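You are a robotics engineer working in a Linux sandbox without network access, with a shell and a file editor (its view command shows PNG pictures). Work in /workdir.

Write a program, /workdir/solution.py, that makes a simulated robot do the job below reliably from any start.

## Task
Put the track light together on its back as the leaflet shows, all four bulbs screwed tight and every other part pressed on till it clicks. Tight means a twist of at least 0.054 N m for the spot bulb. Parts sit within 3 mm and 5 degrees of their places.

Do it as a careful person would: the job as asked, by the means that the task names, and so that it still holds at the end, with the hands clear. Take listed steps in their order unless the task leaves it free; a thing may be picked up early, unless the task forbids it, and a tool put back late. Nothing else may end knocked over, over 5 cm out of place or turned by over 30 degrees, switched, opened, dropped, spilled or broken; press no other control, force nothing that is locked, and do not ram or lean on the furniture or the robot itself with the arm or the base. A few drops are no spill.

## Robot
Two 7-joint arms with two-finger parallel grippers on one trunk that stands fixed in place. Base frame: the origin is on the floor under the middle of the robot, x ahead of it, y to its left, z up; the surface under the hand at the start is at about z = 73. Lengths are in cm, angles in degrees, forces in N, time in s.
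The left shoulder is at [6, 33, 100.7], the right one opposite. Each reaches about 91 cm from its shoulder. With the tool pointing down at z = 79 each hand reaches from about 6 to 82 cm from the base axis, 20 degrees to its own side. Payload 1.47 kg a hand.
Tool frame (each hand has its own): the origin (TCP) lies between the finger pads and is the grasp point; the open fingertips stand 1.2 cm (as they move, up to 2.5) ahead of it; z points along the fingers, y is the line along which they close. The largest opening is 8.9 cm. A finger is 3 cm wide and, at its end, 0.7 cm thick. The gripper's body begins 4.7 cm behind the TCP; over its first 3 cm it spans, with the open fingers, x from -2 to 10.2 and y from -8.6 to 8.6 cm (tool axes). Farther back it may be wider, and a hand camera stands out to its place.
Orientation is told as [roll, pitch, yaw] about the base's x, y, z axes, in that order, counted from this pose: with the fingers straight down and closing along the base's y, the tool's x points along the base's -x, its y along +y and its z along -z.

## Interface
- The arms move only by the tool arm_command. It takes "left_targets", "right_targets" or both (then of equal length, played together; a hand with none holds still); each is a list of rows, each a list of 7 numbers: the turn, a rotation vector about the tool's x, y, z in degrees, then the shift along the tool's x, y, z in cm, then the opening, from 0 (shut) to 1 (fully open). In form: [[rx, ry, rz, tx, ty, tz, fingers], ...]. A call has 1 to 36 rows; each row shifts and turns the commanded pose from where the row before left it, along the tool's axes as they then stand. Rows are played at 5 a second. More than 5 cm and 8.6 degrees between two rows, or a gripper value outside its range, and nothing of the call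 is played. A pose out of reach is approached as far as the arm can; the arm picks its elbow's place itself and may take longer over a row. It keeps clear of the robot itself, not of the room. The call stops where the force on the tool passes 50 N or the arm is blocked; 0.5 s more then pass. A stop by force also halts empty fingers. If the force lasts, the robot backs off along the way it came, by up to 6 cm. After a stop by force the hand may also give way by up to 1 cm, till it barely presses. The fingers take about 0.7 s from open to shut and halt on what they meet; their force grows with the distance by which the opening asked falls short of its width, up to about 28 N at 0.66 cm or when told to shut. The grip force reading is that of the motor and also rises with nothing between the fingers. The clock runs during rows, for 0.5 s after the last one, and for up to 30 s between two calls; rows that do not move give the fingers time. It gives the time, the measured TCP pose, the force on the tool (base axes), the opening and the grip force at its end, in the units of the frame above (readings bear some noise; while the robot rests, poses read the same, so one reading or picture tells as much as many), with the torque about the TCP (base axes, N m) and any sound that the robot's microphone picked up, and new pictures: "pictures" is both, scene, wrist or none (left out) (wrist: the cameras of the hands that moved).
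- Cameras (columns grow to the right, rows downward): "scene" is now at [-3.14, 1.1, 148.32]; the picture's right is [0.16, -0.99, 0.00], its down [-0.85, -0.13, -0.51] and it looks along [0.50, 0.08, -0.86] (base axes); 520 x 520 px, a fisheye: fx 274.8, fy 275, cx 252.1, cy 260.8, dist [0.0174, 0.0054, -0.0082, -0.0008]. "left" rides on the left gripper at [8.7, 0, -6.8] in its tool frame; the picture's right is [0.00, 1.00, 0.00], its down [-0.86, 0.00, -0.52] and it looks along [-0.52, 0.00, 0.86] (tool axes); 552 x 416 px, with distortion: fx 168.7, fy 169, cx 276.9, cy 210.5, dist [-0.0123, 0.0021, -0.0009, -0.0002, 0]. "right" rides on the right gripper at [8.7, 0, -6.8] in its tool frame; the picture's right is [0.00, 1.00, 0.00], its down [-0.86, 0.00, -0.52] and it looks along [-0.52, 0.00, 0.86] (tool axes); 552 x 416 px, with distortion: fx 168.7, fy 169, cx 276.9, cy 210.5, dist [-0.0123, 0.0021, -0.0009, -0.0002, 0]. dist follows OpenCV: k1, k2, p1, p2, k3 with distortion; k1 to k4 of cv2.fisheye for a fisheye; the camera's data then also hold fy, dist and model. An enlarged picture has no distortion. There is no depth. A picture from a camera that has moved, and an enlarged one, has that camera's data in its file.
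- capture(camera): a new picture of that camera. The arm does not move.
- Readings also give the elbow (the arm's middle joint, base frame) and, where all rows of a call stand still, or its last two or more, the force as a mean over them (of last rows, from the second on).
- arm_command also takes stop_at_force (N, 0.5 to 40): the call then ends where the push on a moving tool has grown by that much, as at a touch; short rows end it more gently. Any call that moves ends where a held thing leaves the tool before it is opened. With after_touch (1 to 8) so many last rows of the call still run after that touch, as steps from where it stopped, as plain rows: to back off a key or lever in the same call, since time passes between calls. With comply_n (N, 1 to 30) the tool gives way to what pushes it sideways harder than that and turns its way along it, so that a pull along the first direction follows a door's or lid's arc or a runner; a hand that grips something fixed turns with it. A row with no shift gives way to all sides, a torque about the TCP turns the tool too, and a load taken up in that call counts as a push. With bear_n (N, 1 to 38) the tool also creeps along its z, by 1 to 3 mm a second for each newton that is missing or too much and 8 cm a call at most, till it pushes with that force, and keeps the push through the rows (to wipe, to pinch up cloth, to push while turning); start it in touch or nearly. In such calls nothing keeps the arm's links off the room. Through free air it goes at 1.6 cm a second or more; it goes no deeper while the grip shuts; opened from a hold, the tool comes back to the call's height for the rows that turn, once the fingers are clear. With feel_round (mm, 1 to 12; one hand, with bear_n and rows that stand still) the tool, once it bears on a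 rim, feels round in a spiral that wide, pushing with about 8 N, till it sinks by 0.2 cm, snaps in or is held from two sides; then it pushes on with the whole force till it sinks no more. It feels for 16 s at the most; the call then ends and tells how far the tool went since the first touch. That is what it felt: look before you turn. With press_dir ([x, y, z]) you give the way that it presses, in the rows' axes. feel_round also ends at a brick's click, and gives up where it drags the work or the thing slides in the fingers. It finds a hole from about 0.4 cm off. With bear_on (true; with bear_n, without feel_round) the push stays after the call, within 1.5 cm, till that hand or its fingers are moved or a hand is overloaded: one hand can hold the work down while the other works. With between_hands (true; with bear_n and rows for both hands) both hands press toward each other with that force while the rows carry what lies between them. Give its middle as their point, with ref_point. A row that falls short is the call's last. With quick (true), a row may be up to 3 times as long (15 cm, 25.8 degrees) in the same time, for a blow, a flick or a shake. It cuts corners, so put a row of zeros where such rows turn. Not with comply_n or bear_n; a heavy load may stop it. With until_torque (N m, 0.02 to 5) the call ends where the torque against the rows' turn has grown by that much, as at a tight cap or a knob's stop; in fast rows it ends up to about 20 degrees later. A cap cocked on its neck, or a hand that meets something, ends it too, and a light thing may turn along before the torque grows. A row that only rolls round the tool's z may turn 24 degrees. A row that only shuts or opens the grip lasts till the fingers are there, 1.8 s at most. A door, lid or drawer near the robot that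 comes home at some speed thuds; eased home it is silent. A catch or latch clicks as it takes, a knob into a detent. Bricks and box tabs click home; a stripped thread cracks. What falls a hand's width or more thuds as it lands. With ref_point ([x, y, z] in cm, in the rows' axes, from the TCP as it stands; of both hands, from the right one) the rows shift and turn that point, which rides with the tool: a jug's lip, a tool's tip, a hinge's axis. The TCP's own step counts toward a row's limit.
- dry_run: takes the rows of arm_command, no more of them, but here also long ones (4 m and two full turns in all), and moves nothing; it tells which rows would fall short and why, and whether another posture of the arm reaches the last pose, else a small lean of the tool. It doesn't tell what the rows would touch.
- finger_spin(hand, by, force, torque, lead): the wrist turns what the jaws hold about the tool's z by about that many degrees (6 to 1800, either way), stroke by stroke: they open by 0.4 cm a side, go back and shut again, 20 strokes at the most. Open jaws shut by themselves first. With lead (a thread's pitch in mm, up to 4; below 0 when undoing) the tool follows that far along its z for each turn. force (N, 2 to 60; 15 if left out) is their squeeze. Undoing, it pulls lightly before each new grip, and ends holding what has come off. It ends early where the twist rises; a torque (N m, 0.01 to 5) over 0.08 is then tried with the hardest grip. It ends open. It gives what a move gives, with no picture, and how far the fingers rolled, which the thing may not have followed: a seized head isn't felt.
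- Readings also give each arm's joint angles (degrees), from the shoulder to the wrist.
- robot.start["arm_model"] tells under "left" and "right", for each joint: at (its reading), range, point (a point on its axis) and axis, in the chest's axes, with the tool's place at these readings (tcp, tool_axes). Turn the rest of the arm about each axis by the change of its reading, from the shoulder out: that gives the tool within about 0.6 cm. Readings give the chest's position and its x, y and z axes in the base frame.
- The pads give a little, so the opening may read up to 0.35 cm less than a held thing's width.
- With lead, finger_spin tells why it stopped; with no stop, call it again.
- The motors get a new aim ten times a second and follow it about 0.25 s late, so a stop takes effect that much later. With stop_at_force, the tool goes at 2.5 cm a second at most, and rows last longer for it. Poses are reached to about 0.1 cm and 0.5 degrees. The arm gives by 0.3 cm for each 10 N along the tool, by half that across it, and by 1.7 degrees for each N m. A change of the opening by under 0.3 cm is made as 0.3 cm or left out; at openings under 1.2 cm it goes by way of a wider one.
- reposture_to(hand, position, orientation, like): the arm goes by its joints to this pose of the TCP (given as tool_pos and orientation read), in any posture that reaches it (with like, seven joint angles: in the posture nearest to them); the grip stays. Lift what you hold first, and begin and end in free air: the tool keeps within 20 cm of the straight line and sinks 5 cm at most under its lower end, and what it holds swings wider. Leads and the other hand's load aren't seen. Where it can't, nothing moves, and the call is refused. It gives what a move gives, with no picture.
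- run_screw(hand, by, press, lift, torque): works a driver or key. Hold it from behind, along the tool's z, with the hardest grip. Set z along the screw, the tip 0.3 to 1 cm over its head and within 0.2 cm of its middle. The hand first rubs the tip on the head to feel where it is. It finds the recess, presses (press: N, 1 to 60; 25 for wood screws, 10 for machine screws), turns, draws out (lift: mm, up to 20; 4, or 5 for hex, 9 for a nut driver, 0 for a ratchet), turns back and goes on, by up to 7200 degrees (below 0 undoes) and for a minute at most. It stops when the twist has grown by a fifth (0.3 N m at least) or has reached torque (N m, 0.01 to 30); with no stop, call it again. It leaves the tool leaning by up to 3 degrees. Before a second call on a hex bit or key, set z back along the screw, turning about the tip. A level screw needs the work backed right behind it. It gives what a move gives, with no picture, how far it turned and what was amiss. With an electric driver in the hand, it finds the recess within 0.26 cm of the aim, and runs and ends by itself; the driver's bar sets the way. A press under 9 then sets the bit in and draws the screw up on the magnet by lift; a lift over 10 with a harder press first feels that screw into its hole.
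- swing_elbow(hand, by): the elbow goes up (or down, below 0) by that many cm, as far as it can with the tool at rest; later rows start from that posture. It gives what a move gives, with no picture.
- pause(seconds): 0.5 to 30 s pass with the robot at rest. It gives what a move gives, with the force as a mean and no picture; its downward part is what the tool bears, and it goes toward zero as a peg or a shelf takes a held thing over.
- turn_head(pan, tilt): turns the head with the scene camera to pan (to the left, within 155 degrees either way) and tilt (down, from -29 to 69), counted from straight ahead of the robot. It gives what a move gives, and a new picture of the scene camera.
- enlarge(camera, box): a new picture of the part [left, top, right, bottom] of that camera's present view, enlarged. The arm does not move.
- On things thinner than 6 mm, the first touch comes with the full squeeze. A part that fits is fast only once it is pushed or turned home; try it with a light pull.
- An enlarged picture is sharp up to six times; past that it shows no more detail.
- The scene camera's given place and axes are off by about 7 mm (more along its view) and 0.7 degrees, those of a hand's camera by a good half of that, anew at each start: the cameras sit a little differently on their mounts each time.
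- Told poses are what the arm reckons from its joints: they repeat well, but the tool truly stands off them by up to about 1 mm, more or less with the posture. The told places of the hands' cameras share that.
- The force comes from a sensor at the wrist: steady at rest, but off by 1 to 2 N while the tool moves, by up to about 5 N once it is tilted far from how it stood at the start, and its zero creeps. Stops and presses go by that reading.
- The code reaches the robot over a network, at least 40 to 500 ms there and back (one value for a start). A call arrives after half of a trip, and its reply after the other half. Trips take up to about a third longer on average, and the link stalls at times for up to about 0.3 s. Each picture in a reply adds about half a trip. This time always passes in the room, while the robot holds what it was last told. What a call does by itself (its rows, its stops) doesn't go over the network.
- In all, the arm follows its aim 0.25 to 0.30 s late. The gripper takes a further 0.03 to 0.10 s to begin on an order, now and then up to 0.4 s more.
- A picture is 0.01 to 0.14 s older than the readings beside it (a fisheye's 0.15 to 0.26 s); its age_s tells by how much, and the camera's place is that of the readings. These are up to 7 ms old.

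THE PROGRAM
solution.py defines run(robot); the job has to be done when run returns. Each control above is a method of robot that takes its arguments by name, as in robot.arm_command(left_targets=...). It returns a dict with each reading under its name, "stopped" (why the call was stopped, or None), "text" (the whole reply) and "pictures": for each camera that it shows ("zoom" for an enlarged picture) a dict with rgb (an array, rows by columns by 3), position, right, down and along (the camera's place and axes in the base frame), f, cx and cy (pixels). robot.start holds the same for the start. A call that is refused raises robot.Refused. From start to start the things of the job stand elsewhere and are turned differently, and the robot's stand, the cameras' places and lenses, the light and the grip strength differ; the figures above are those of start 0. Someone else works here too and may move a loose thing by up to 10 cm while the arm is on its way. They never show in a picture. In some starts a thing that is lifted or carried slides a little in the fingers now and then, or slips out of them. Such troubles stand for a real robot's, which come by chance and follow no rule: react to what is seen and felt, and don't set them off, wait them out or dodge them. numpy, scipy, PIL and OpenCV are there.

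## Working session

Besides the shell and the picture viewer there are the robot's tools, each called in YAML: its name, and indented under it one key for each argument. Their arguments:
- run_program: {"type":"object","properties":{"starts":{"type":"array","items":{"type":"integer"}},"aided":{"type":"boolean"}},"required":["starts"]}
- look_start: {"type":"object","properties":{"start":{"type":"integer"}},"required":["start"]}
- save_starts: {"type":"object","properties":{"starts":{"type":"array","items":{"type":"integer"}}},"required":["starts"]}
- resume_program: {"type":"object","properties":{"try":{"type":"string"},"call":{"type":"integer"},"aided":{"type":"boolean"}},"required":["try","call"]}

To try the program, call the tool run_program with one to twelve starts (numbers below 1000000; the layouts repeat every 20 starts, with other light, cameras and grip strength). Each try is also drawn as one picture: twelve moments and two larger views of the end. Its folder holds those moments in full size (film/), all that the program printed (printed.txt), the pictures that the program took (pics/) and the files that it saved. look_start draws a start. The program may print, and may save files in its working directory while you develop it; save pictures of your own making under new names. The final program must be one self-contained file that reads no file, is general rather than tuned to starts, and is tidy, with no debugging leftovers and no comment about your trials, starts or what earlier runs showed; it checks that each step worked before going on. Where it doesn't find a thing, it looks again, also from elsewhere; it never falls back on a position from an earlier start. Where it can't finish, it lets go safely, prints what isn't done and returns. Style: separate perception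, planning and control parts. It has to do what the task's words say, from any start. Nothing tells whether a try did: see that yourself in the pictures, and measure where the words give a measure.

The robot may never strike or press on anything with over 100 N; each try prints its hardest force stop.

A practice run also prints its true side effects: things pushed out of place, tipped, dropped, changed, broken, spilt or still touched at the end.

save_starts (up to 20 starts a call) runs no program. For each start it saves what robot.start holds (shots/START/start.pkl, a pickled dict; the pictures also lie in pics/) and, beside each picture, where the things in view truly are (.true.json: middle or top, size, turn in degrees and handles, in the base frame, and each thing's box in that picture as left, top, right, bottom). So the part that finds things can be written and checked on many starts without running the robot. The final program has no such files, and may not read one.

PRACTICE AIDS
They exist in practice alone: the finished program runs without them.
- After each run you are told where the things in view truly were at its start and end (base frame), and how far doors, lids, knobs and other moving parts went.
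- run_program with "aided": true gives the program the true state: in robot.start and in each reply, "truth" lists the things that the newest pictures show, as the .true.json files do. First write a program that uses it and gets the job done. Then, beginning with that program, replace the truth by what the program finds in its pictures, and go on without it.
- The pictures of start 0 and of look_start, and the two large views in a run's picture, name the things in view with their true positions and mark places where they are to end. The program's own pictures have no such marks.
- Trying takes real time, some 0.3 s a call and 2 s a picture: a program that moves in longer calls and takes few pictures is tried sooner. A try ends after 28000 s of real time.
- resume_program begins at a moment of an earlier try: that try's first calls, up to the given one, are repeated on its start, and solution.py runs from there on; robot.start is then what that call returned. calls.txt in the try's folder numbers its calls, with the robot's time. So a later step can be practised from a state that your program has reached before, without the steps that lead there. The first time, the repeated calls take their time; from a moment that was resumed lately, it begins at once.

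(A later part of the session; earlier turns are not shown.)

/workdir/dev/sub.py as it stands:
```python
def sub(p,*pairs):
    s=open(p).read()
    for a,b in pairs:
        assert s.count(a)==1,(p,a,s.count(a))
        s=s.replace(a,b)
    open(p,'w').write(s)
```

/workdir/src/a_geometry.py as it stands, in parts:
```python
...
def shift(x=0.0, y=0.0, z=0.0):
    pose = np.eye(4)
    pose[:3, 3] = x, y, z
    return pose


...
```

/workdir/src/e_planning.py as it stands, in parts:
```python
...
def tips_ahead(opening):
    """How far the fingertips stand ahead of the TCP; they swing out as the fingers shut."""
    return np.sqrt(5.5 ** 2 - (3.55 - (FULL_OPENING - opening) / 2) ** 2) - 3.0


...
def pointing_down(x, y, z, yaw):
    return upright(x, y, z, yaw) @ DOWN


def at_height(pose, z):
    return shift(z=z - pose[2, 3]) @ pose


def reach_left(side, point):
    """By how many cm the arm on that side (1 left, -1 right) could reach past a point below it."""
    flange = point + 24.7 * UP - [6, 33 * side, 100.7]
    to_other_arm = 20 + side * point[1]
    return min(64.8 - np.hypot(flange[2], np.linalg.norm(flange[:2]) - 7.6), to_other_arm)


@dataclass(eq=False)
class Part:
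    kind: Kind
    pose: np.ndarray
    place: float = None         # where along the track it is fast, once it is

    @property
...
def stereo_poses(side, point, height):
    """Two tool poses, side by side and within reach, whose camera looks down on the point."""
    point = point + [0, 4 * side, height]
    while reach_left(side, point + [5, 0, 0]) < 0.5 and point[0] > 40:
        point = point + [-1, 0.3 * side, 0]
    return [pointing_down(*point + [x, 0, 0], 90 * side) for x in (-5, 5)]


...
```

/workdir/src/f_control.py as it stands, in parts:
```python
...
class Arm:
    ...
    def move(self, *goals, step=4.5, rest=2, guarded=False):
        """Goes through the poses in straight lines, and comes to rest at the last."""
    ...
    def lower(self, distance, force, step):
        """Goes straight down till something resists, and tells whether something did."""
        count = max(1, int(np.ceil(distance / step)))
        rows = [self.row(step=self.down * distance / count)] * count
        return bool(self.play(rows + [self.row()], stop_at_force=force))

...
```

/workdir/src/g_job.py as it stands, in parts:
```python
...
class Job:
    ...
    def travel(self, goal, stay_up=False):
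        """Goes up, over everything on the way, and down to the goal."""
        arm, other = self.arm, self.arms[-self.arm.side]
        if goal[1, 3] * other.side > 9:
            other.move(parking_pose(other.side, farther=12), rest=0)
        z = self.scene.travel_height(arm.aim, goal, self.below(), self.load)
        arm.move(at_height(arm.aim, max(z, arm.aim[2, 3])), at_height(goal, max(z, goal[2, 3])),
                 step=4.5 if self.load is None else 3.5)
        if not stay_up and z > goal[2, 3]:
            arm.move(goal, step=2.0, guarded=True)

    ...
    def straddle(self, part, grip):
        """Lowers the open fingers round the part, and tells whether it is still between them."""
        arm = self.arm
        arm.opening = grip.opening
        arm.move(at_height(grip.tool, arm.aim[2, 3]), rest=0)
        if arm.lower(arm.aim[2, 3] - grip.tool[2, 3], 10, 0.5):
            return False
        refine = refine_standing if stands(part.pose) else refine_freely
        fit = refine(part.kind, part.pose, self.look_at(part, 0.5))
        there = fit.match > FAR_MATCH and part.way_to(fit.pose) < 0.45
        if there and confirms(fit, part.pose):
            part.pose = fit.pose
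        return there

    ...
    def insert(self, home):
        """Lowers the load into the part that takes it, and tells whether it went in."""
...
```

```bash
cd /workdir; grep -v '   \. ' runs/028_start44/log.txt | grep -n 'PRINT\|=====\|>>>' | cut -c1-200 | tail -40; grep -h 'out of reach' runs/022_start4*/log.txt runs/026_start*/log.txt | cut -c1-420 | head -8
```

```text
73: 233.0 #102 PRINT end stop: it isn't where it was
74: 233.0 #102 >>> search end stop
80: 300.9 #124 ===== install end stop<70.81 39.26 74.67 y90.0 t0.0,0.0> 28.70
93: 344.4 #145 >>> pick_up end stop<75.33 -39.11 73.39 y76.5 t48.8,-11.2>
97: 367.4 #154 >>> pass_over -1
98: 367.4 #154 >>> part_hands
99: 377.4 #159 PRINT end stop: the robot refused: it found no way there; nothing moved
100: 377.4 #159 >>> put_down
101: 392.5 #164 >>> pick_up end stop<75.30 -38.99 73.62 y75.7 t48.0,-11.1>
105: 404.4 #171 >>> pass_over -1
108: 426.2 #180 >>> part_hands
109: 441.1 #185 >>> pass_over 1
112: 461.8 #194 >>> part_hands
113: 475.0 #199 ===== install end stop<45.75 1.30 102.91 y-2.6 t-0.8,-88.2> -28.70
124: 508.6 #215 PRINT power connector: it isn't where it was
125: 508.6 #215 >>> search power connector
128: 536.0 #223 >>> pick_up power connector<58.15 41.81 76.36 y-154.4 t-83.5,6.5>
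129: 546.9 #225 PRINT power connector: stopped in row 6 (left hand): the force on the tool changed by as much as was asked; the commanded pose now lies on the row's line, as far along as the tool got
130: 546.9 #225 >>> pick_up power connector<58.15 41.81 76.36 y-154.4 t-83.5,6.5>
131: 548.4 #226 PRINT power connector: stopped in row 3 (left hand): the force on the tool changed by as much as was asked; the commanded pose now lies on the row's line, as far along as the tool got
132: 548.4 #226 >>> pick_up power connector<58.15 41.81 76.36 y-154.4 t-83.5,6.5>
133: 550.1 #227 PRINT power connector: stopped in row 3 (left hand): the force on the tool changed by as much as was asked; the commanded pose now lies on the row's line, as far along as the tool got
134: 550.1 #227 >>> pick_up power connector<58.15 41.81 76.36 y-154.4 t-83.5,6.5>
135: 551.5 #228 PRINT power connector: stopped in row 3 (left hand): the force on the tool changed by as much as was asked; the commanded pose now lies on the row's line, as far along as the tool got
136: 551.5 #228 >>> pick_up power connector<58.15 41.81 76.36 y-154.4 t-83.5,6.5>
143: 571.4 #243 PRINT power connector: it can't be gripped
144: 571.4 #243 >>> search power connector
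147: 596.0 #251 >>> pick_up power connector<58.15 41.80 76.40 y130.8 t-83.6,6.4>
148: 606.8 #253 PRINT power connector: stopped in row 6 (left hand): the force on the tool changed by as much as was asked; the commanded pose now lies on the row's line, as far along as the tool got
149: 606.8 #253 >>> pick_up power connector<58.15 41.80 76.40 y130.8 t-83.6,6.4>
153: 622.2 #261 >>> pass_over -1
156: 640.7 #270 >>> part_hands
157: 654.6 #275 >>> pass_over 1
160: 675.3 #284 >>> part_hands
161: 688.5 #289 ===== install power connector<46.11 -0.78 102.89 y-22.3 t0.5,88.4> 0.00
174: 738.1 #311 PRINT TEST cover [70.20 -39.90] p
175: 740.6 #312 PRINT cover: stopped in row 9 (right hand): the arm was blocked; the commanded pose is now the measured one
176: 740.6 #312 >>> put_down
177: 753.9 #317 ===== install cover<62.87 -36.42 74.82 y90.0 t0.0,0.0> 0.00
190: 795.7 #337 PRINT The track light is put together.
 170.9 #98    . l arm_ 13  (43.30 80.72 82.97) (-0.50 -0.20 19.50) F (0.50 -0.20 -0.40) T (0.01 0.07 0.00) w 5.07 q (-102 83 93 86 -82 93 -175) left hand out of reach, approached as far as the arm can: row 10 (row 10: joint 7 at its end (1 is at the shoulder); short by 0.6 cm and 2.0 degrees)
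 171.9 #99    . l arm_ 5 {'stop_at_force': 10} (43.37 80.62 82.91) (-0.30 -0.10 19.50) F (0.50 0.20 -0.90) T (-0.03 0.06 -0.02) w 5.07 q (-101 88 98 86 -89 98 -175) left hand out of reach, approached as far as the arm can: row 1 (row 1: joint 7 at its end (1 is at the shoulder); short by 0.5 cm and 1.0 degrees)
 257.6 #147    . r arm_ 11  (54.49 -22.28 90.85) (-51.60 0.40 -90.10) F (-1.20 -1.10 0.70) T (0.09 -0.28 -0.14) w 3.20 q (7 67 1 27 8 136 -77) right hand out of reach, approached as far as the arm can: row 8 (row 8: the arm is stretched; short by 0.0 cm and 5.0 degrees)
 267.8 #153    . r arm_ 5  (54.42 -22.29 86.83) (-53.70 0.50 -90.10) F (-1.40 -1.20 1.50) T (0.10 -0.31 -0.16) w 8.88 q (7 74 4 21 6 136 -77) right hand out of reach, approached as far as the arm can: row 2 (row 2: the arm is stretched; short by 2.7 cm and 4.0 degrees)
 143.3 #85    . l arm_ 9  (70.70 39.34 90.47) (12.70 0.00 89.90) F (-0.40 -0.20 0.00) T (0.05 -0.09 0.05) w 3.46 q (-4 64 -3 25 1 102 -96) left hand out of reach, approached as far as the arm can: row 3 (row 3: the arm is stretched; short by 0.0 cm and 8.0 degrees)
 154.3 #91    . l arm_ 8  (70.50 39.27 82.96) (16.20 0.40 89.90) F (-0.30 -0.70 -0.20) T (0.12 -0.05 0.01) w 8.88 q (-4 71 -3 25 1 99 -96) left hand out of reach, approached as far as the arm can: row 2 (row 2: the arm is stretched; short by 1.7 cm and 7.0 degrees)
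 814.1 #400    . r arm_ 21  (45.26 15.39 86.32) (0.00 -0.40 -89.60) F (-1.10 1.10 -0.80) T (-0.18 -0.15 0.01) w 5.52 q (36 37 19 84 -13 61 -31) right hand out of reach, approached as far as the arm can: row 4 (row 4: the arm would meet the other arm; short by 2.4 cm and 0.0 degrees)
 816.7 #403    . r arm_ 5  (45.27 15.39 86.30) (0.10 -0.40 -89.60) F (-1.10 1.00 -0.80) T (-0.16 -0.14 0.01) w 5.52 q (36 37 19 84 -13 61 -31) right hand out of reach, approached as far as the arm can: row 1 (row 1: the arm would meet the other arm; short by 1.0 cm and 0.0 degrees)
```

```bash
cd /workdir; grep -n -A26 '>>> pick_up power connector<58.15 41.81' runs/028_start44/log.txt | head -40 | cut -c1-250; grep -h 'forearm leant' runs/02[2678]_start*/log.txt | cut -c1-330; grep -l 'forearm leant' runs/02[2678]_start*/log.txt
```

```text
285: 536.0 #223 >>> pick_up power connector<58.15 41.81 76.36 y-154.4 t-83.5,6.5>
286- 543.5 #224    . l arm_ 13  (55.17 42.15 86.78) (0.20 -0.10 173.40) F (0.30 -0.30 -0.30) T (0.06 0.04 0.00) w 6.00 q (8 13 -19 118 6 49 -21)
287- 546.9 #225    . l arm_ 6 {'stop_at_force': 10} (55.22 42.28 81.89) (0.50 0.20 173.20) F (-0.20 -0.40 0.50) T (0.05 0.06 -0.02) w 6.00 q (6 18 -18 120 9 42 -24) stopped in row 6 (left hand): the force on the tool changed by as much as was asked; 
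288- 546.9 #225 PRINT power connector: stopped in row 6 (left hand): the force on the tool changed by as much as was asked; the commanded pose now lies on the row's line, as far along as the tool got
289: 546.9 #225 >>> pick_up power connector<58.15 41.81 76.36 y-154.4 t-83.5,6.5>
290- 548.4 #226    . l arm_ 3 {'stop_at_force': 10} (55.27 42.29 81.90) (0.40 0.40 173.20) F (-0.20 -0.30 0.50) T (0.03 0.04 -0.02) w 6.00 q (6 18 -18 120 9 41 -24) stopped in row 3 (left hand): the force on the tool changed by as much as was asked; 
291- 548.4 #226 PRINT power connector: stopped in row 3 (left hand): the force on the tool changed by as much as was asked; the commanded pose now lies on the row's line, as far along as the tool got
292: 548.4 #226 >>> pick_up power connector<58.15 41.81 76.36 y-154.4 t-83.5,6.5>
293- 550.1 #227    . l arm_ 3 {'stop_at_force': 10} (55.23 42.26 81.88) (0.50 0.20 173.50) F (-0.20 -0.50 0.40) T (0.05 0.03 -0.01) w 6.00 q (6 18 -18 120 9 42 -24) stopped in row 3 (left hand): the force on the tool changed by as much as was asked; 
294- 550.1 #227 PRINT power connector: stopped in row 3 (left hand): the force on the tool changed by as much as was asked; the commanded pose now lies on the row's line, as far along as the tool got
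295: 550.1 #227 >>> pick_up power connector<58.15 41.81 76.36 y-154.4 t-83.5,6.5>
296- 551.5 #228    . l arm_ 3 {'stop_at_force': 10} (55.32 42.35 81.87) (0.40 0.50 173.40) F (0.20 -0.40 0.40) T (0.02 0.05 0.00) w 6.00 q (6 18 -17 120 9 41 -24) stopped in row 3 (left hand): the force on the tool changed by as much as was asked; th
297- 551.5 #228 PRINT power connector: stopped in row 3 (left hand): the force on the tool changed by as much as was asked; the commanded pose now lies on the row's line, as far along as the tool got
298: 551.5 #228 >>> pick_up power connector<58.15 41.81 76.36 y-154.4 t-83.5,6.5>
299- 553.1 #229    . l arm_ 3 {'stop_at_force': 10} (55.32 42.33 81.85) (0.50 0.30 173.50) F (-0.70 1.00 9.20) T (-0.35 0.07 -0.04) w 6.05 q (6 18 -17 120 9 42 -24)
300- 553.1 #230    find_again power connector -> <58.08 41.82 76.32 y-56.1 t-83.9,6.1> m=0.74
301- 554.7 #231    . l arm_ 1  (55.21 42.09 81.88) (0.20 0.20 174.20) F (2.50 -0.20 8.20) T (-0.24 0.05 0.09) w 6.08 q (7 18 -18 120 8 41 -22)
302- 556.9 #232    . l arm_ 10 {'stop_at_force': 10} (55.29 42.10 80.24) (0.20 0.60 174.10) F (0.50 0.70 3.40) T (0.00 0.05 0.01) w 6.27 q (6 20 -17 121 10 39 -23) stopped in row 7 (left hand): the force on the tool changed by as much as was asked; t
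303- 556.9 #232 < straddle power connector<58.08 41.82 76.32 y-56.1 t-83.9,6.1> grip<55.05 42.15 77.86 y173.9 t0.0,0.0> 4.40/6.00 -> False
304- 558.4 #233    . l arm_ 3  (55.32 42.09 81.31) (0.30 0.60 174.10) F (0.50 0.20 3.70) T (-0.05 0.05 0.01) w 6.21 q (6 19 -17 121 9 40 -23)
305- 559.8 #234    . l arm_ 3 {'stop_at_force': 10} (55.02 42.11 81.18) (0.00 0.10 174.10) F (0.10 0.30 3.50) T (-0.04 0.02 0.01) w 6.21 q (6 19 -17 121 8 40 -22)
306- 559.8 #235    find_again power connector -> <58.08 41.84 76.30 y43.0 t-83.9,6.1> m=0.73
307- 561.4 #236    . l arm_ 1  (55.11 42.19 81.18) (-0.20 -0.30 173.70) F (0.60 0.10 3.50) T (0.00 0.08 0.00) w 6.21 q (6 19 -17 120 8 41 -22)
308- 563.3 #237    . l arm_ 8 {'stop_at_force': 10} (55.42 42.23 80.23) (0.50 0.30 173.60) F (0.80 0.80 2.70) T (-0.01 0.09 0.01) w 6.27 q (5 20 -16 120 10 39 -24) stopped in row 5 (left hand): the force on the tool changed by as much as was asked; t
309- 563.3 #237 < straddle power connector<58.08 41.84 76.30 y43.0 t-83.9,6.1> grip<55.05 42.17 77.84 y173.9 t0.0,0.0> 4.40/6.00 -> False
310- 564.8 #238    . l arm_ 3  (55.38 42.17 81.26) (0.60 0.40 173.60) F (0.50 0.30 3.50) T (-0.03 0.04 0.01) w 6.16 q (5 19 -16 120 9 41 -24)
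311- 566.3 #239    . l arm_ 3 {'stop_at_force': 10} (55.10 42.18 81.19) (-0.10 -0.10 173.70) F (0.60 0.40 3.50) T (-0.03 0.08 0.01) w 6.21 q (6 19 -17 120 8 41 -22)
312- 566.3 #240    find_again power connector -> <58.09 41.84 76.30 y-13.8 t-83.9,6.1> m=0.71
313- 567.9 #241    . l arm_ 1  (55.10 42.15 81.14) (-0.10 0.00 174.30) F (0.60 0.50 3.40) T (-0.04 0.08 0.01) w 6.21 q (6 19 -17 121 8 40 -22)
314- 569.9 #242    . l arm_ 8 {'stop_at_force': 10} (55.40 42.17 80.25) (0.60 0.60 174.20) F (0.60 0.90 3.10) T (-0.02 0.06 0.01) w 6.24 q (5 20 -16 121 10 39 -23) stopped in row 6 (left hand): the force on the tool changed by as much as was asked; t
315- 569.9 #242 < straddle power connector<58.09 41.84 76.30 y-13.8 t-83.9,6.1> grip<55.06 42.16 77.84 y173.9 t0.0,0.0> 4.40/6.00 -> False
316- 571.4 #243    . l arm_ 3  (55.35 42.24 81.22) (0.60 0.60 174.20) F (0.30 0.20 3.60) T (-0.01 0.00 0.01) w 6.16 q (5 19 -16 120 9 40 -23)
317- 571.4 #243 PRINT power connector: it can't be gripped
318- 571.4 #243 >>> search power connector
319- 575.8 #244    . l arm_ 18  (51.72 45.87 98.64) (0.30 -0.10 90.10) F (0.10 -0.30 -0.20) T (0.06 0.01 0.01) w 6.00 q (0 0 -15 113 0 66 -105)
320- 578.4 #246    . l arm_ 6  (61.72 45.91 98.84) (-0.10 -0.10 90.10) F (0.50 -0.40 -0.40) T (0.08 0.08 0.01) w 6.00 q (-1 19 -13 88 4 72 -106)
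321- 578.4 #247    find_anyhow power connector [56.73 41.98 74.82] 3 -> (([56.79 41.93 76.38] [-0.99 0.11 -0.00] 0.73) ([56.80 41.93 76.38] [-0.99 0.11 -0.00] 0.73) ([56.80 41.93 76.39] [-0.99 0.11 -0.00] 0.71) ([56.80 41.93 76.38] [-0.99 0.11 -0.00]
322- 593.4 #248    . l arm_ 7  (51.79 45.93 86.79) (-0.10 -0.10 90.10) F (0.30 -0.50 -0.10) T (0.08 0.05 0.00) w 6.00 q (-1 8 -14 124 2 47 -107)
323- 596.0 #250    . l arm_ 6  (61.85 45.95 86.80) (0.00 0.20 89.80) F (0.30 -0.20 -0.20) T (0.04 0.05 0.01) w 6.00 q (-1 26 -14 99 7 55 -108)
324- 596.0 #251    find_anyhow power connector [56.79 41.93 74.82] 1 -> (([56.79 41.95 76.40] [-0.99 0.11 -0.00] 0.72) ([56.79 41.95 76.40] [-0.99 0.11 -0.00] 0.72) ([56.79 41.95 76.40] [-0.99 0.11 -0.00] 0.72) ([56.79 41.95 76.40] [-0.99 0.11 -0.00]
 147.9 #82    . r arm_ 11  (71.30 -38.64 87.67) (0.10 37.40 -77.10) F (0.40 -0.10 0.40) T (-0.02 0.02 0.03) w 3.50 q (-17 73 3 20 29 103 -116) right hand out of reach, approached as far as the arm can: row 6 (row 6: the arm is stretched; short by 0.1 cm and 4.0 degrees) the right forearm leant on something, up to 7 N
 157.1 #87    . r arm_ 6  (71.27 -37.77 80.81) (0.20 40.80 -76.30) F (0.40 -0.40 0.00) T (0.05 0.04 0.02) w 5.02 q (-18 79 9 21 25 99 -119) right hand out of reach, approached as far as the arm can: row 2 (row 2: the arm is stretched; short by 2.9 cm and 7.0 degrees) the right forearm leant on something, up to 28 N
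 159.3 #88    . r arm_ 8  (71.41 -39.57 89.59) (-0.10 -0.20 -77.80) F (0.40 -0.10 -0.10) T (0.00 0.05 -0.01) w 5.02 q (-2 41 -5 69 3 69 -109) the right forearm leant on something, up to 26 N
runs/028_start42/log.txt
```

```bash
cd /workdir; cat > /tmp/e.py <<'EOF'
import sys; sys.path.insert(0, 'dev')
from sub import sub
sub('src/e_planning.py',
('''    return min(64.8 - np.hypot(flange[2], np.linalg.norm(flange[:2]) - 7.6), to_other_arm)
''', '''    return min(64.8 - np.hypot(flange[2], np.linalg.norm(flange[:2]) - 7.6), to_other_arm)


def within_reach(side, pose):
    """The tool pose, drawn in toward the shoulder if the arm doesn't reach it."""
    while reach_left(side, pose[:3, 3]) < 0.3 and pose[0, 3] > 45:
        pose = shift(-0.5, 0.15 * side) @ pose
    return pose
'''),
('''    point = point + [0, 4 * side, height]
    while reach_left(side, point + [5, 0, 0]) < 0.5 and point[0] > 40:
        point = point + [-1, 0.3 * side, 0]
    return [pointing_down(*point + [x, 0, 0], 90 * side) for x in (-5, 5)]
''', '''    far = within_reach(side, pointing_down(*point + [5, 4 * side, height], 90 * side))
    return [shift(x=-10) @ far, far]
'''))
sub('src/g_job.py',
('''        arm.move(at_height(arm.aim, max(z, arm.aim[2, 3])), at_height(goal, max(z, goal[2, 3])),
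                 step=4.5 if self.load is None else 3.5)
''', '''        way = [within_reach(arm.side, at_height(end, max(z, end[2, 3]))) for end in (arm.aim, goal)]
        arm.move(*way, step=4.5 if self.load is None else 3.5)
'''),
('''        if arm.lower(arm.aim[2, 3] - grip.tool[2, 3], 10, 0.5):
            return False
''', '''        if arm.lower(arm.aim[2, 3] - grip.tool[2, 3], 10, 0.5):
            arm.move(shift(z=0.2) @ arm.aim)    # a finger was on something; it may be deep enough
            if arm.aim[2, 3] - tips_ahead(grip.width) > part.top - 0.6:
                return False
'''))
EOF
python3 /tmp/e.py; awk 'length>100' src/*.py; cat dev/build.sh; dev/build.sh dev/x_rand.py; python3 -c "import solution"
```

```text
#!/bin/bash
# dev build: sources + debug layer (+ optional extra file)
cd /workdir; cat src/[a-z]_*.py dev/debug.py $1 > solution.py; python3 -c "import ast;ast.parse(open('solution.py').read())"Traceback (most recent call last):
  File "<string>", line 1, in <module>
    import solution
  File "/workdir/solution.py", line 1958, in <module>
    _rng = np.random.default_rng(int(_re.search(r'start(\d+)', _os.getcwd())[1]) + 1000 * 0)
                                     ~~~~~~~~~~~~~~~~~~~~~~~~~~~~~~~~~~~~~~~^^^
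TypeError: 'NoneType' object is not subscriptable
```

run_program:
  starts: [44,46,52,48,49,50]

```text
start 44: the program ran to its end; ended at 693 s after 273 calls; force stops 0; side effects: none; picture: runs/029_start44/film.png
truly, at the start (base frame, cm): end stop middle [70.8, 39.2, 76.2], turned -90.0 degrees; track adapter middle [54.5, 25.7, 78.8], turned -90.0 degrees; track adapter middle [54.5, -13.3, 78.8], turned -90.0 degrees; track adapter middle [54.5, -22.3, 78.8], turned -90.0 degrees; end stop middle [70.8, -35.8, 76.2], turned -90.0 degrees; lamp holder middle [45.5, 16.9, 77.2], turned -90.0 degrees; lamp holder middle [45.5, -4.1, 77.2], turned -90.0 degrees; power connector middle [63.0, 39.2, 76.2], turned -90.0 degrees; lamp holder middle [45.5, -13.5, 77.2], turned -90.0 degrees; spot bulb middle [45.5, 35.2, 78.3], turned -90.0 degrees; connector cover middle [63.5, -36.6, 76.9], turned -90.0 degrees; spot bulb middle [45.5, -22.8, 78.3], turned -90.0 degrees; spot bulb middle [45.5, -31.8, 78.3], turned -90.0 degrees; lamp shade middle [54.5, 35.2, 77.7], turned -90.0 degrees; track adapter middle [54.5, 16.7, 78.8], turned -90.0 degrees; lamp shade middle [54.5, -3.8, 77.7], turned -90.0 degrees
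truly, at the end (base frame, cm): end stop middle [66.0, 30.4, 77.6], turned -90.0 degrees; track adapter middle [54.5, 25.7, 78.8], turned -90.0 degrees; track adapter middle [54.5, -13.3, 78.8], turned -90.0 degrees; track adapter middle [54.5, -22.3, 78.8], turned -90.0 degrees; end stop middle [66.0, -27.0, 77.6], turned -90.0 degrees; lamp holder middle [45.5, 16.9, 77.2], turned -90.0 degrees; lamp holder middle [45.5, -4.1, 77.2], turned -90.0 degrees; power connector middle [66.0, 1.7, 77.6], turned -90.0 degrees; lamp holder middle [45.5, -13.5, 77.2], turned -90.0 degrees; spot bulb middle [45.5, 35.2, 78.3], turned -90.0 degrees; connector cover middle [66.0, 1.7, 77.7], turned -90.0 degrees; spot bulb middle [45.5, -22.8, 78.3], turned -90.0 degrees; spot bulb middle [45.5, -31.8, 78.3], turned -90.0 degrees; lamp shade middle [54.5, 35.2, 77.7], turned -90.0 degrees; track adapter middle [54.5, 16.7, 78.8], turned -90.0 degrees; lamp shade middle [54.5, -3.8, 77.7], turned -90.0 degrees
139 TEST end s [ 70.3 -30.4] False
159 end stop: it isn't where it was
208 TEST end s [ 72.6 -38.3] r
228 end stop: it isn't where it was
451 TEST power [55.  44.3] False
471 power connector: it isn't where it was
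571 TEST cover [ 71.6 -35.5] False
591 cover: it isn't where it was
692 The track light is put together.
cpu 187 []

start 46: the program ran to its end; ended at 315 s after 142 calls; force stops 0; side effects: none; picture: runs/029_start46/film.png
truly, at the start (base frame, cm): end stop middle [70.8, 39.2, 76.2], turned -90.0 degrees; track adapter middle [54.5, 25.7, 78.8], turned -90.0 degrees; track adapter middle [54.5, -13.3, 78.8], turned -90.0 degrees; track adapter middle [54.5, -22.3, 78.8], turned -90.0 degrees; end stop middle [70.8, -35.8, 76.2], turned -90.0 degrees; lamp holder middle [45.5, 16.9, 77.2], turned -90.0 degrees; lamp holder middle [45.5, -4.1, 77.2], turned -90.0 degrees; power connector middle [63.0, 39.2, 76.2], turned -90.0 degrees; lamp holder middle [45.5, -13.5, 77.2], turned -90.0 degrees; spot bulb middle [45.5, 35.2, 78.3], turned -90.0 degrees; connector cover middle [63.5, -36.6, 76.9], turned -90.0 degrees; spot bulb middle [45.5, -22.8, 78.3], turned -90.0 degrees; spot bulb middle [45.5, -31.8, 78.3], turned -90.0 degrees; lamp shade middle [54.5, 35.2, 77.7], turned -90.0 degrees; track adapter middle [54.5, 16.7, 78.8], turned -90.0 degrees; lamp shade middle [54.5, -3.8, 77.7], turned -90.0 degrees
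truly, at the end (base frame, cm): end stop middle [72.5, 32.2, 76.1], turned -46.0 degrees; track adapter middle [54.5, 25.7, 78.8], turned -90.0 degrees; track adapter middle [54.5, -13.3, 78.8], turned -90.0 degrees; track adapter middle [54.5, -22.3, 78.8], turned -90.0 degrees; end stop middle [80.9, -32.0, 74.4], turned 26.0 degrees; lamp holder middle [45.5, 16.9, 77.2], turned -90.0 degrees; lamp holder middle [45.5, -4.1, 77.2], turned -90.0 degrees; power connector middle [63.0, 39.2, 76.2], turned -90.0 degrees; lamp holder middle [45.5, -13.5, 77.2], turned -90.0 degrees; spot bulb middle [45.5, 35.2, 78.3], turned -90.0 degrees; connector cover middle [63.5, -36.6, 76.9], turned -90.0 degrees; spot bulb middle [45.5, -22.8, 78.3], turned -90.0 degrees; spot bulb middle [45.5, -31.8, 78.3], turned -90.0 degrees; lamp shade middle [54.5, 35.2, 77.7], turned -90.0 degrees; track adapter middle [54.5, 16.7, 78.8], turned -90.0 degrees; lamp shade middle [54.5, -3.8, 77.7], turned -90.0 degrees
125 TEST end s [ 74.4 -33.9] r
144 end stop: it isn't where it was
220 TEST end s [71.8 33.1] p
240 end stop: it isn't where it was
277 end stop: the arm doesn't get there
280 end stop: the arm doesn't get there
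283 end stop: the arm doesn't get there
286 end stop: the arm doesn't get there
289 end stop: the arm doesn't get there
292 end stop: the arm doesn't get there
295 end stop: the arm doesn't get there
298 end stop: the arm doesn't get there
301 end stop: the arm doesn't get there
304 end stop: the arm doesn't get there
307 end stop: the arm doesn't get there
311 end stop: the arm doesn't get there
311 Given up: one end stop can't be put on
315 Not done: 2 x end stop, 1 x power connector, 1 x cover
cpu 96 []

start 52: the program ran to its end; ended at 582 s after 276 calls; force stops 0; side effects: none; picture: runs/029_start52/film.png
truly, at the start (base frame, cm): end stop middle [70.8, 39.2, 76.2], turned -90.0 degrees; track adapter middle [54.5, 25.7, 78.8], turned -90.0 degrees; track adapter middle [54.5, -13.3, 78.8], turned -90.0 degrees; track adapter middle [54.5, -22.3, 78.8], turned -90.0 degrees; end stop middle [70.8, -35.8, 76.2], turned -90.0 degrees; lamp holder middle [45.5, 16.9, 77.2], turned -90.0 degrees; lamp holder middle [45.5, -4.1, 77.2], turned -90.0 degrees; power connector middle [63.0, 39.2, 76.2], turned -90.0 degrees; lamp holder middle [45.5, -13.5, 77.2], turned -90.0 degrees; spot bulb middle [45.5, 35.2, 78.3], turned -90.0 degrees; connector cover middle [63.5, -36.6, 76.9], turned -90.0 degrees; spot bulb middle [45.5, -22.8, 78.3], turned -90.0 degrees; spot bulb middle [45.5, -31.8, 78.3], turned -90.0 degrees; lamp shade middle [54.5, 35.2, 77.7], turned -90.0 degrees; track adapter middle [54.5, 16.7, 78.8], turned -90.0 degrees; lamp shade middle [54.5, -3.8, 77.7], turned -90.0 degrees
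truly, at the end (base frame, cm): end stop middle [66.0, 30.3, 77.6], turned -90.0 degrees; track adapter middle [54.5, 25.7, 78.8], turned -90.0 degrees; track adapter middle [54.5, -13.3, 78.8], turned -90.0 degrees; track adapter middle [54.5, -22.3, 78.8], turned -90.0 degrees; end stop middle [66.0, -27.1, 77.6], turned -90.0 degrees; lamp holder middle [45.5, 16.9, 77.2], turned -90.0 degrees; lamp holder middle [45.5, -4.1, 77.2], turned -90.0 degrees; power connector middle [66.0, 1.6, 77.6], turned -90.0 degrees; lamp holder middle [45.5, -13.5, 77.2], turned -90.0 degrees; spot bulb middle [45.5, 35.2, 78.3], turned -90.0 degrees; connector cover middle [66.0, 1.6, 77.7], turned -90.0 degrees; spot bulb middle [45.5, -22.8, 78.3], turned -90.0 degrees; spot bulb middle [45.5, -31.8, 78.3], turned -90.0 degrees; lamp shade middle [54.2, 34.9, 77.7], turned -86.0 degrees; track adapter middle [54.5, 16.7, 78.8], turned -90.0 degrees; lamp shade middle [54.5, -3.8, 77.7], turned -90.0 degrees
122 TEST end s [ 77.1 -35.3] False
139 end stop: it isn't where it was
187 TEST end s [74.8 39.5] False
204 end stop: it isn't where it was
265 end stop: it isn't where it was
471 TEST power [60.1 39.6] p
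582 The track light is put together.
cpu 123 []

start 48: the program ran to its end; ended at 989 s after 328 calls; force stops 0; side effects: none; picture: runs/029_start48/film.png
truly, at the start (base frame, cm): end stop middle [70.8, 39.2, 76.2], turned -90.0 degrees; track adapter middle [54.5, 25.7, 78.8], turned -90.0 degrees; track adapter middle [54.5, -13.3, 78.8], turned -90.0 degrees; track adapter middle [54.5, -22.3, 78.8], turned -90.0 degrees; end stop middle [70.8, -35.8, 76.2], turned -90.0 degrees; lamp holder middle [45.5, 16.9, 77.2], turned -90.0 degrees; lamp holder middle [45.5, -4.1, 77.2], turned -90.0 degrees; power connector middle [63.0, 39.2, 76.2], turned -90.0 degrees; lamp holder middle [45.5, -13.5, 77.2], turned -90.0 degrees; spot bulb middle [45.5, 35.2, 78.3], turned -90.0 degrees; connector cover middle [63.5, -36.6, 76.9], turned -90.0 degrees; spot bulb middle [45.5, -22.8, 78.3], turned -90.0 degrees; spot bulb middle [45.5, -31.8, 78.3], turned -90.0 degrees; lamp shade middle [54.5, 35.2, 77.7], turned -90.0 degrees; track adapter middle [54.5, 16.7, 78.8], turned -90.0 degrees; lamp shade middle [54.5, -3.8, 77.7], turned -90.0 degrees
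truly, at the end (base frame, cm): end stop middle [70.8, 39.2, 76.2], turned -90.0 degrees; track adapter middle [54.5, 25.7, 78.8], turned -90.0 degrees; track adapter middle [54.5, -13.3, 78.8], turned -90.0 degrees; track adapter middle [54.5, -22.3, 78.8], turned -90.0 degrees; end stop middle [66.5, -51.3, 74.2], turned -77.0 degrees; lamp holder middle [45.5, 16.9, 77.2], turned -90.0 degrees; lamp holder middle [45.5, -4.1, 77.2], turned -90.0 degrees; power connector middle [63.0, 39.2, 76.2], turned -90.0 degrees; lamp holder middle [45.5, -13.5, 77.2], turned -90.0 degrees; spot bulb middle [45.5, 35.2, 78.3], turned -90.0 degrees; connector cover middle [63.1, -36.5, 76.9], turned -94.0 degrees; spot bulb middle [45.5, -22.8, 78.3], turned -90.0 degrees; spot bulb middle [45.5, -31.8, 78.3], turned -90.0 degrees; lamp shade middle [54.5, 35.2, 77.7], turned -90.0 degrees; track adapter middle [54.5, 16.7, 78.8], turned -90.0 degrees; lamp shade middle [54.5, -3.8, 77.7], turned -90.0 degrees
129 TEST end s [ 68.3 -42.6] False
146 end stop: it isn't where it was
981 Given up: one end stop is nowhere to be seen
989 Not done: 2 x end stop, 1 x power connector, 1 x cover
cpu 580 []

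start 49: the program ran to its end; ended at 819 s after 343 calls; force stops 0; side effects: none; picture: runs/029_start49/film.png
truly, at the start (base frame, cm): end stop middle [70.8, 39.2, 76.2], turned -90.0 degrees; track adapter middle [54.5, 25.7, 78.8], turned -90.0 degrees; track adapter middle [54.5, -13.3, 78.8], turned -90.0 degrees; track adapter middle [54.5, -22.3, 78.8], turned -90.0 degrees; end stop middle [70.8, -35.8, 76.2], turned -90.0 degrees; lamp holder middle [45.5, 16.9, 77.2], turned -90.0 degrees; lamp holder middle [45.5, -4.1, 77.2], turned -90.0 degrees; power connector middle [63.0, 39.2, 76.2], turned -90.0 degrees; lamp holder middle [45.5, -13.5, 77.2], turned -90.0 degrees; spot bulb middle [45.5, 35.2, 78.3], turned -90.0 degrees; connector cover middle [63.5, -36.6, 76.9], turned -90.0 degrees; spot bulb middle [45.5, -22.8, 78.3], turned -90.0 degrees; spot bulb middle [45.5, -31.8, 78.3], turned -90.0 degrees; lamp shade middle [54.5, 35.2, 77.7], turned -90.0 degrees; track adapter middle [54.5, 16.7, 78.8], turned -90.0 degrees; lamp shade middle [54.5, -3.8, 77.7], turned -90.0 degrees
truly, at the end (base frame, cm): end stop middle [66.0, -27.1, 77.6], turned -90.0 degrees; track adapter middle [54.5, 25.7, 78.8], turned -90.0 degrees; track adapter middle [54.5, -13.3, 78.8], turned -90.0 degrees; track adapter middle [54.5, -22.3, 78.8], turned -90.0 degrees; end stop middle [66.0, 30.3, 77.6], turned 90.0 degrees; lamp holder middle [45.5, 16.9, 77.2], turned -90.0 degrees; lamp holder middle [45.5, -4.1, 77.2], turned -90.0 degrees; power connector middle [66.0, 1.6, 77.6], turned 90.0 degrees; lamp holder middle [45.5, -13.5, 77.2], turned -90.0 degrees; spot bulb middle [45.5, 35.2, 78.3], turned -90.0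 degrees; connector cover middle [66.0, 1.6, 77.7], turned -90.0 degrees; spot bulb middle [45.5, -22.8, 78.3], turned -90.0 degrees; spot bulb middle [45.5, -31.8, 78.3], turned -90.0 degrees; lamp shade middle [54.5, 35.2, 77.7], turned -90.0 degrees; track adapter middle [54.5, 16.7, 78.8], turned -90.0 degrees; lamp shade middle [54.5, -3.8, 77.7], turned -90.0 degrees
125 TEST end s [ 76.9 -35.9] p
146 end stop: it isn't where it was
232 TEST end s [68.9 38.3] p
252 end stop: it isn't where it was
522 TEST power [66. 35.] p
541 power connector: it isn't where it was
705 TEST cover [ 68.6 -42.1] False
723 cover: it isn't where it was
819 The track light is put together.
cpu 219 []

start 50: the program ran to its end; ended at 654 s after 304 calls; force stops 0; side effects: none; picture: runs/029_start50/film.png
truly, at the start (base frame, cm): end stop middle [70.8, 39.2, 76.2], turned -90.0 degrees; track adapter middle [54.5, 25.7, 78.8], turned -90.0 degrees; track adapter middle [54.5, -13.3, 78.8], turned -90.0 degrees; track adapter middle [54.5, -22.3, 78.8], turned -90.0 degrees; end stop middle [70.8, -35.8, 76.2], turned -90.0 degrees; lamp holder middle [45.5, 16.9, 77.2], turned -90.0 degrees; lamp holder middle [45.5, -4.1, 77.2], turned -90.0 degrees; power connector middle [63.0, 39.2, 76.2], turned -90.0 degrees; lamp holder middle [45.5, -13.5, 77.2], turned -90.0 degrees; spot bulb middle [45.5, 35.2, 78.3], turned -90.0 degrees; connector cover middle [63.5, -36.6, 76.9], turned -90.0 degrees; spot bulb middle [45.5, -22.8, 78.3], turned -90.0 degrees; spot bulb middle [45.5, -31.8, 78.3], turned -90.0 degrees; lamp shade middle [54.5, 35.2, 77.7], turned -90.0 degrees; track adapter middle [54.5, 16.7, 78.8], turned -90.0 degrees; lamp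 shade middle [54.5, -3.8, 77.7], turned -90.0 degrees
truly, at the end (base frame, cm): end stop middle [66.0, -27.0, 77.6], turned -90.0 degrees; track adapter middle [54.5, 25.7, 78.8], turned -90.0 degrees; track adapter middle [54.5, -13.3, 78.8], turned -90.0 degrees; track adapter middle [54.5, -22.3, 78.8], turned -90.0 degrees; end stop middle [66.0, 30.4, 77.6], turned -90.0 degrees; lamp holder middle [45.5, 16.9, 77.2], turned -90.0 degrees; lamp holder middle [45.5, -4.1, 77.2], turned -90.0 degrees; power connector middle [66.0, 1.7, 77.6], turned 90.0 degrees; lamp holder middle [45.5, -13.5, 77.2], turned -90.0 degrees; spot bulb middle [45.5, 35.2, 78.3], turned -90.0 degrees; connector cover middle [66.0, 1.7, 77.7], turned -90.0 degrees; spot bulb middle [45.5, -22.8, 78.3], turned -90.0 degrees; spot bulb middle [45.5, -31.8, 78.3], turned -90.0 degrees; lamp shade middle [54.5, 35.2, 77.7], turned -90.0 degrees; track adapter middle [54.5, 16.7, 78.8], turned -90.0 degrees; lamp shade middle [54.5, -3.8, 77.7], turned -90.0 degrees
119 TEST end s [ 74.  -41.2] False
136 end stop: it isn't where it was
182 TEST end s [69.3 37.2] p
201 end stop: it isn't where it was
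461 TEST power [59.3 42. ] p
480 power connector: it isn't where it was
654 The track light is put together.
cpu 119 []
```

```bash
cd /workdir; mkdir -p dev/bak/src_030; cp src/*.py dev/bak/src_030/; dev/build.sh
```

```text
(no output)
```

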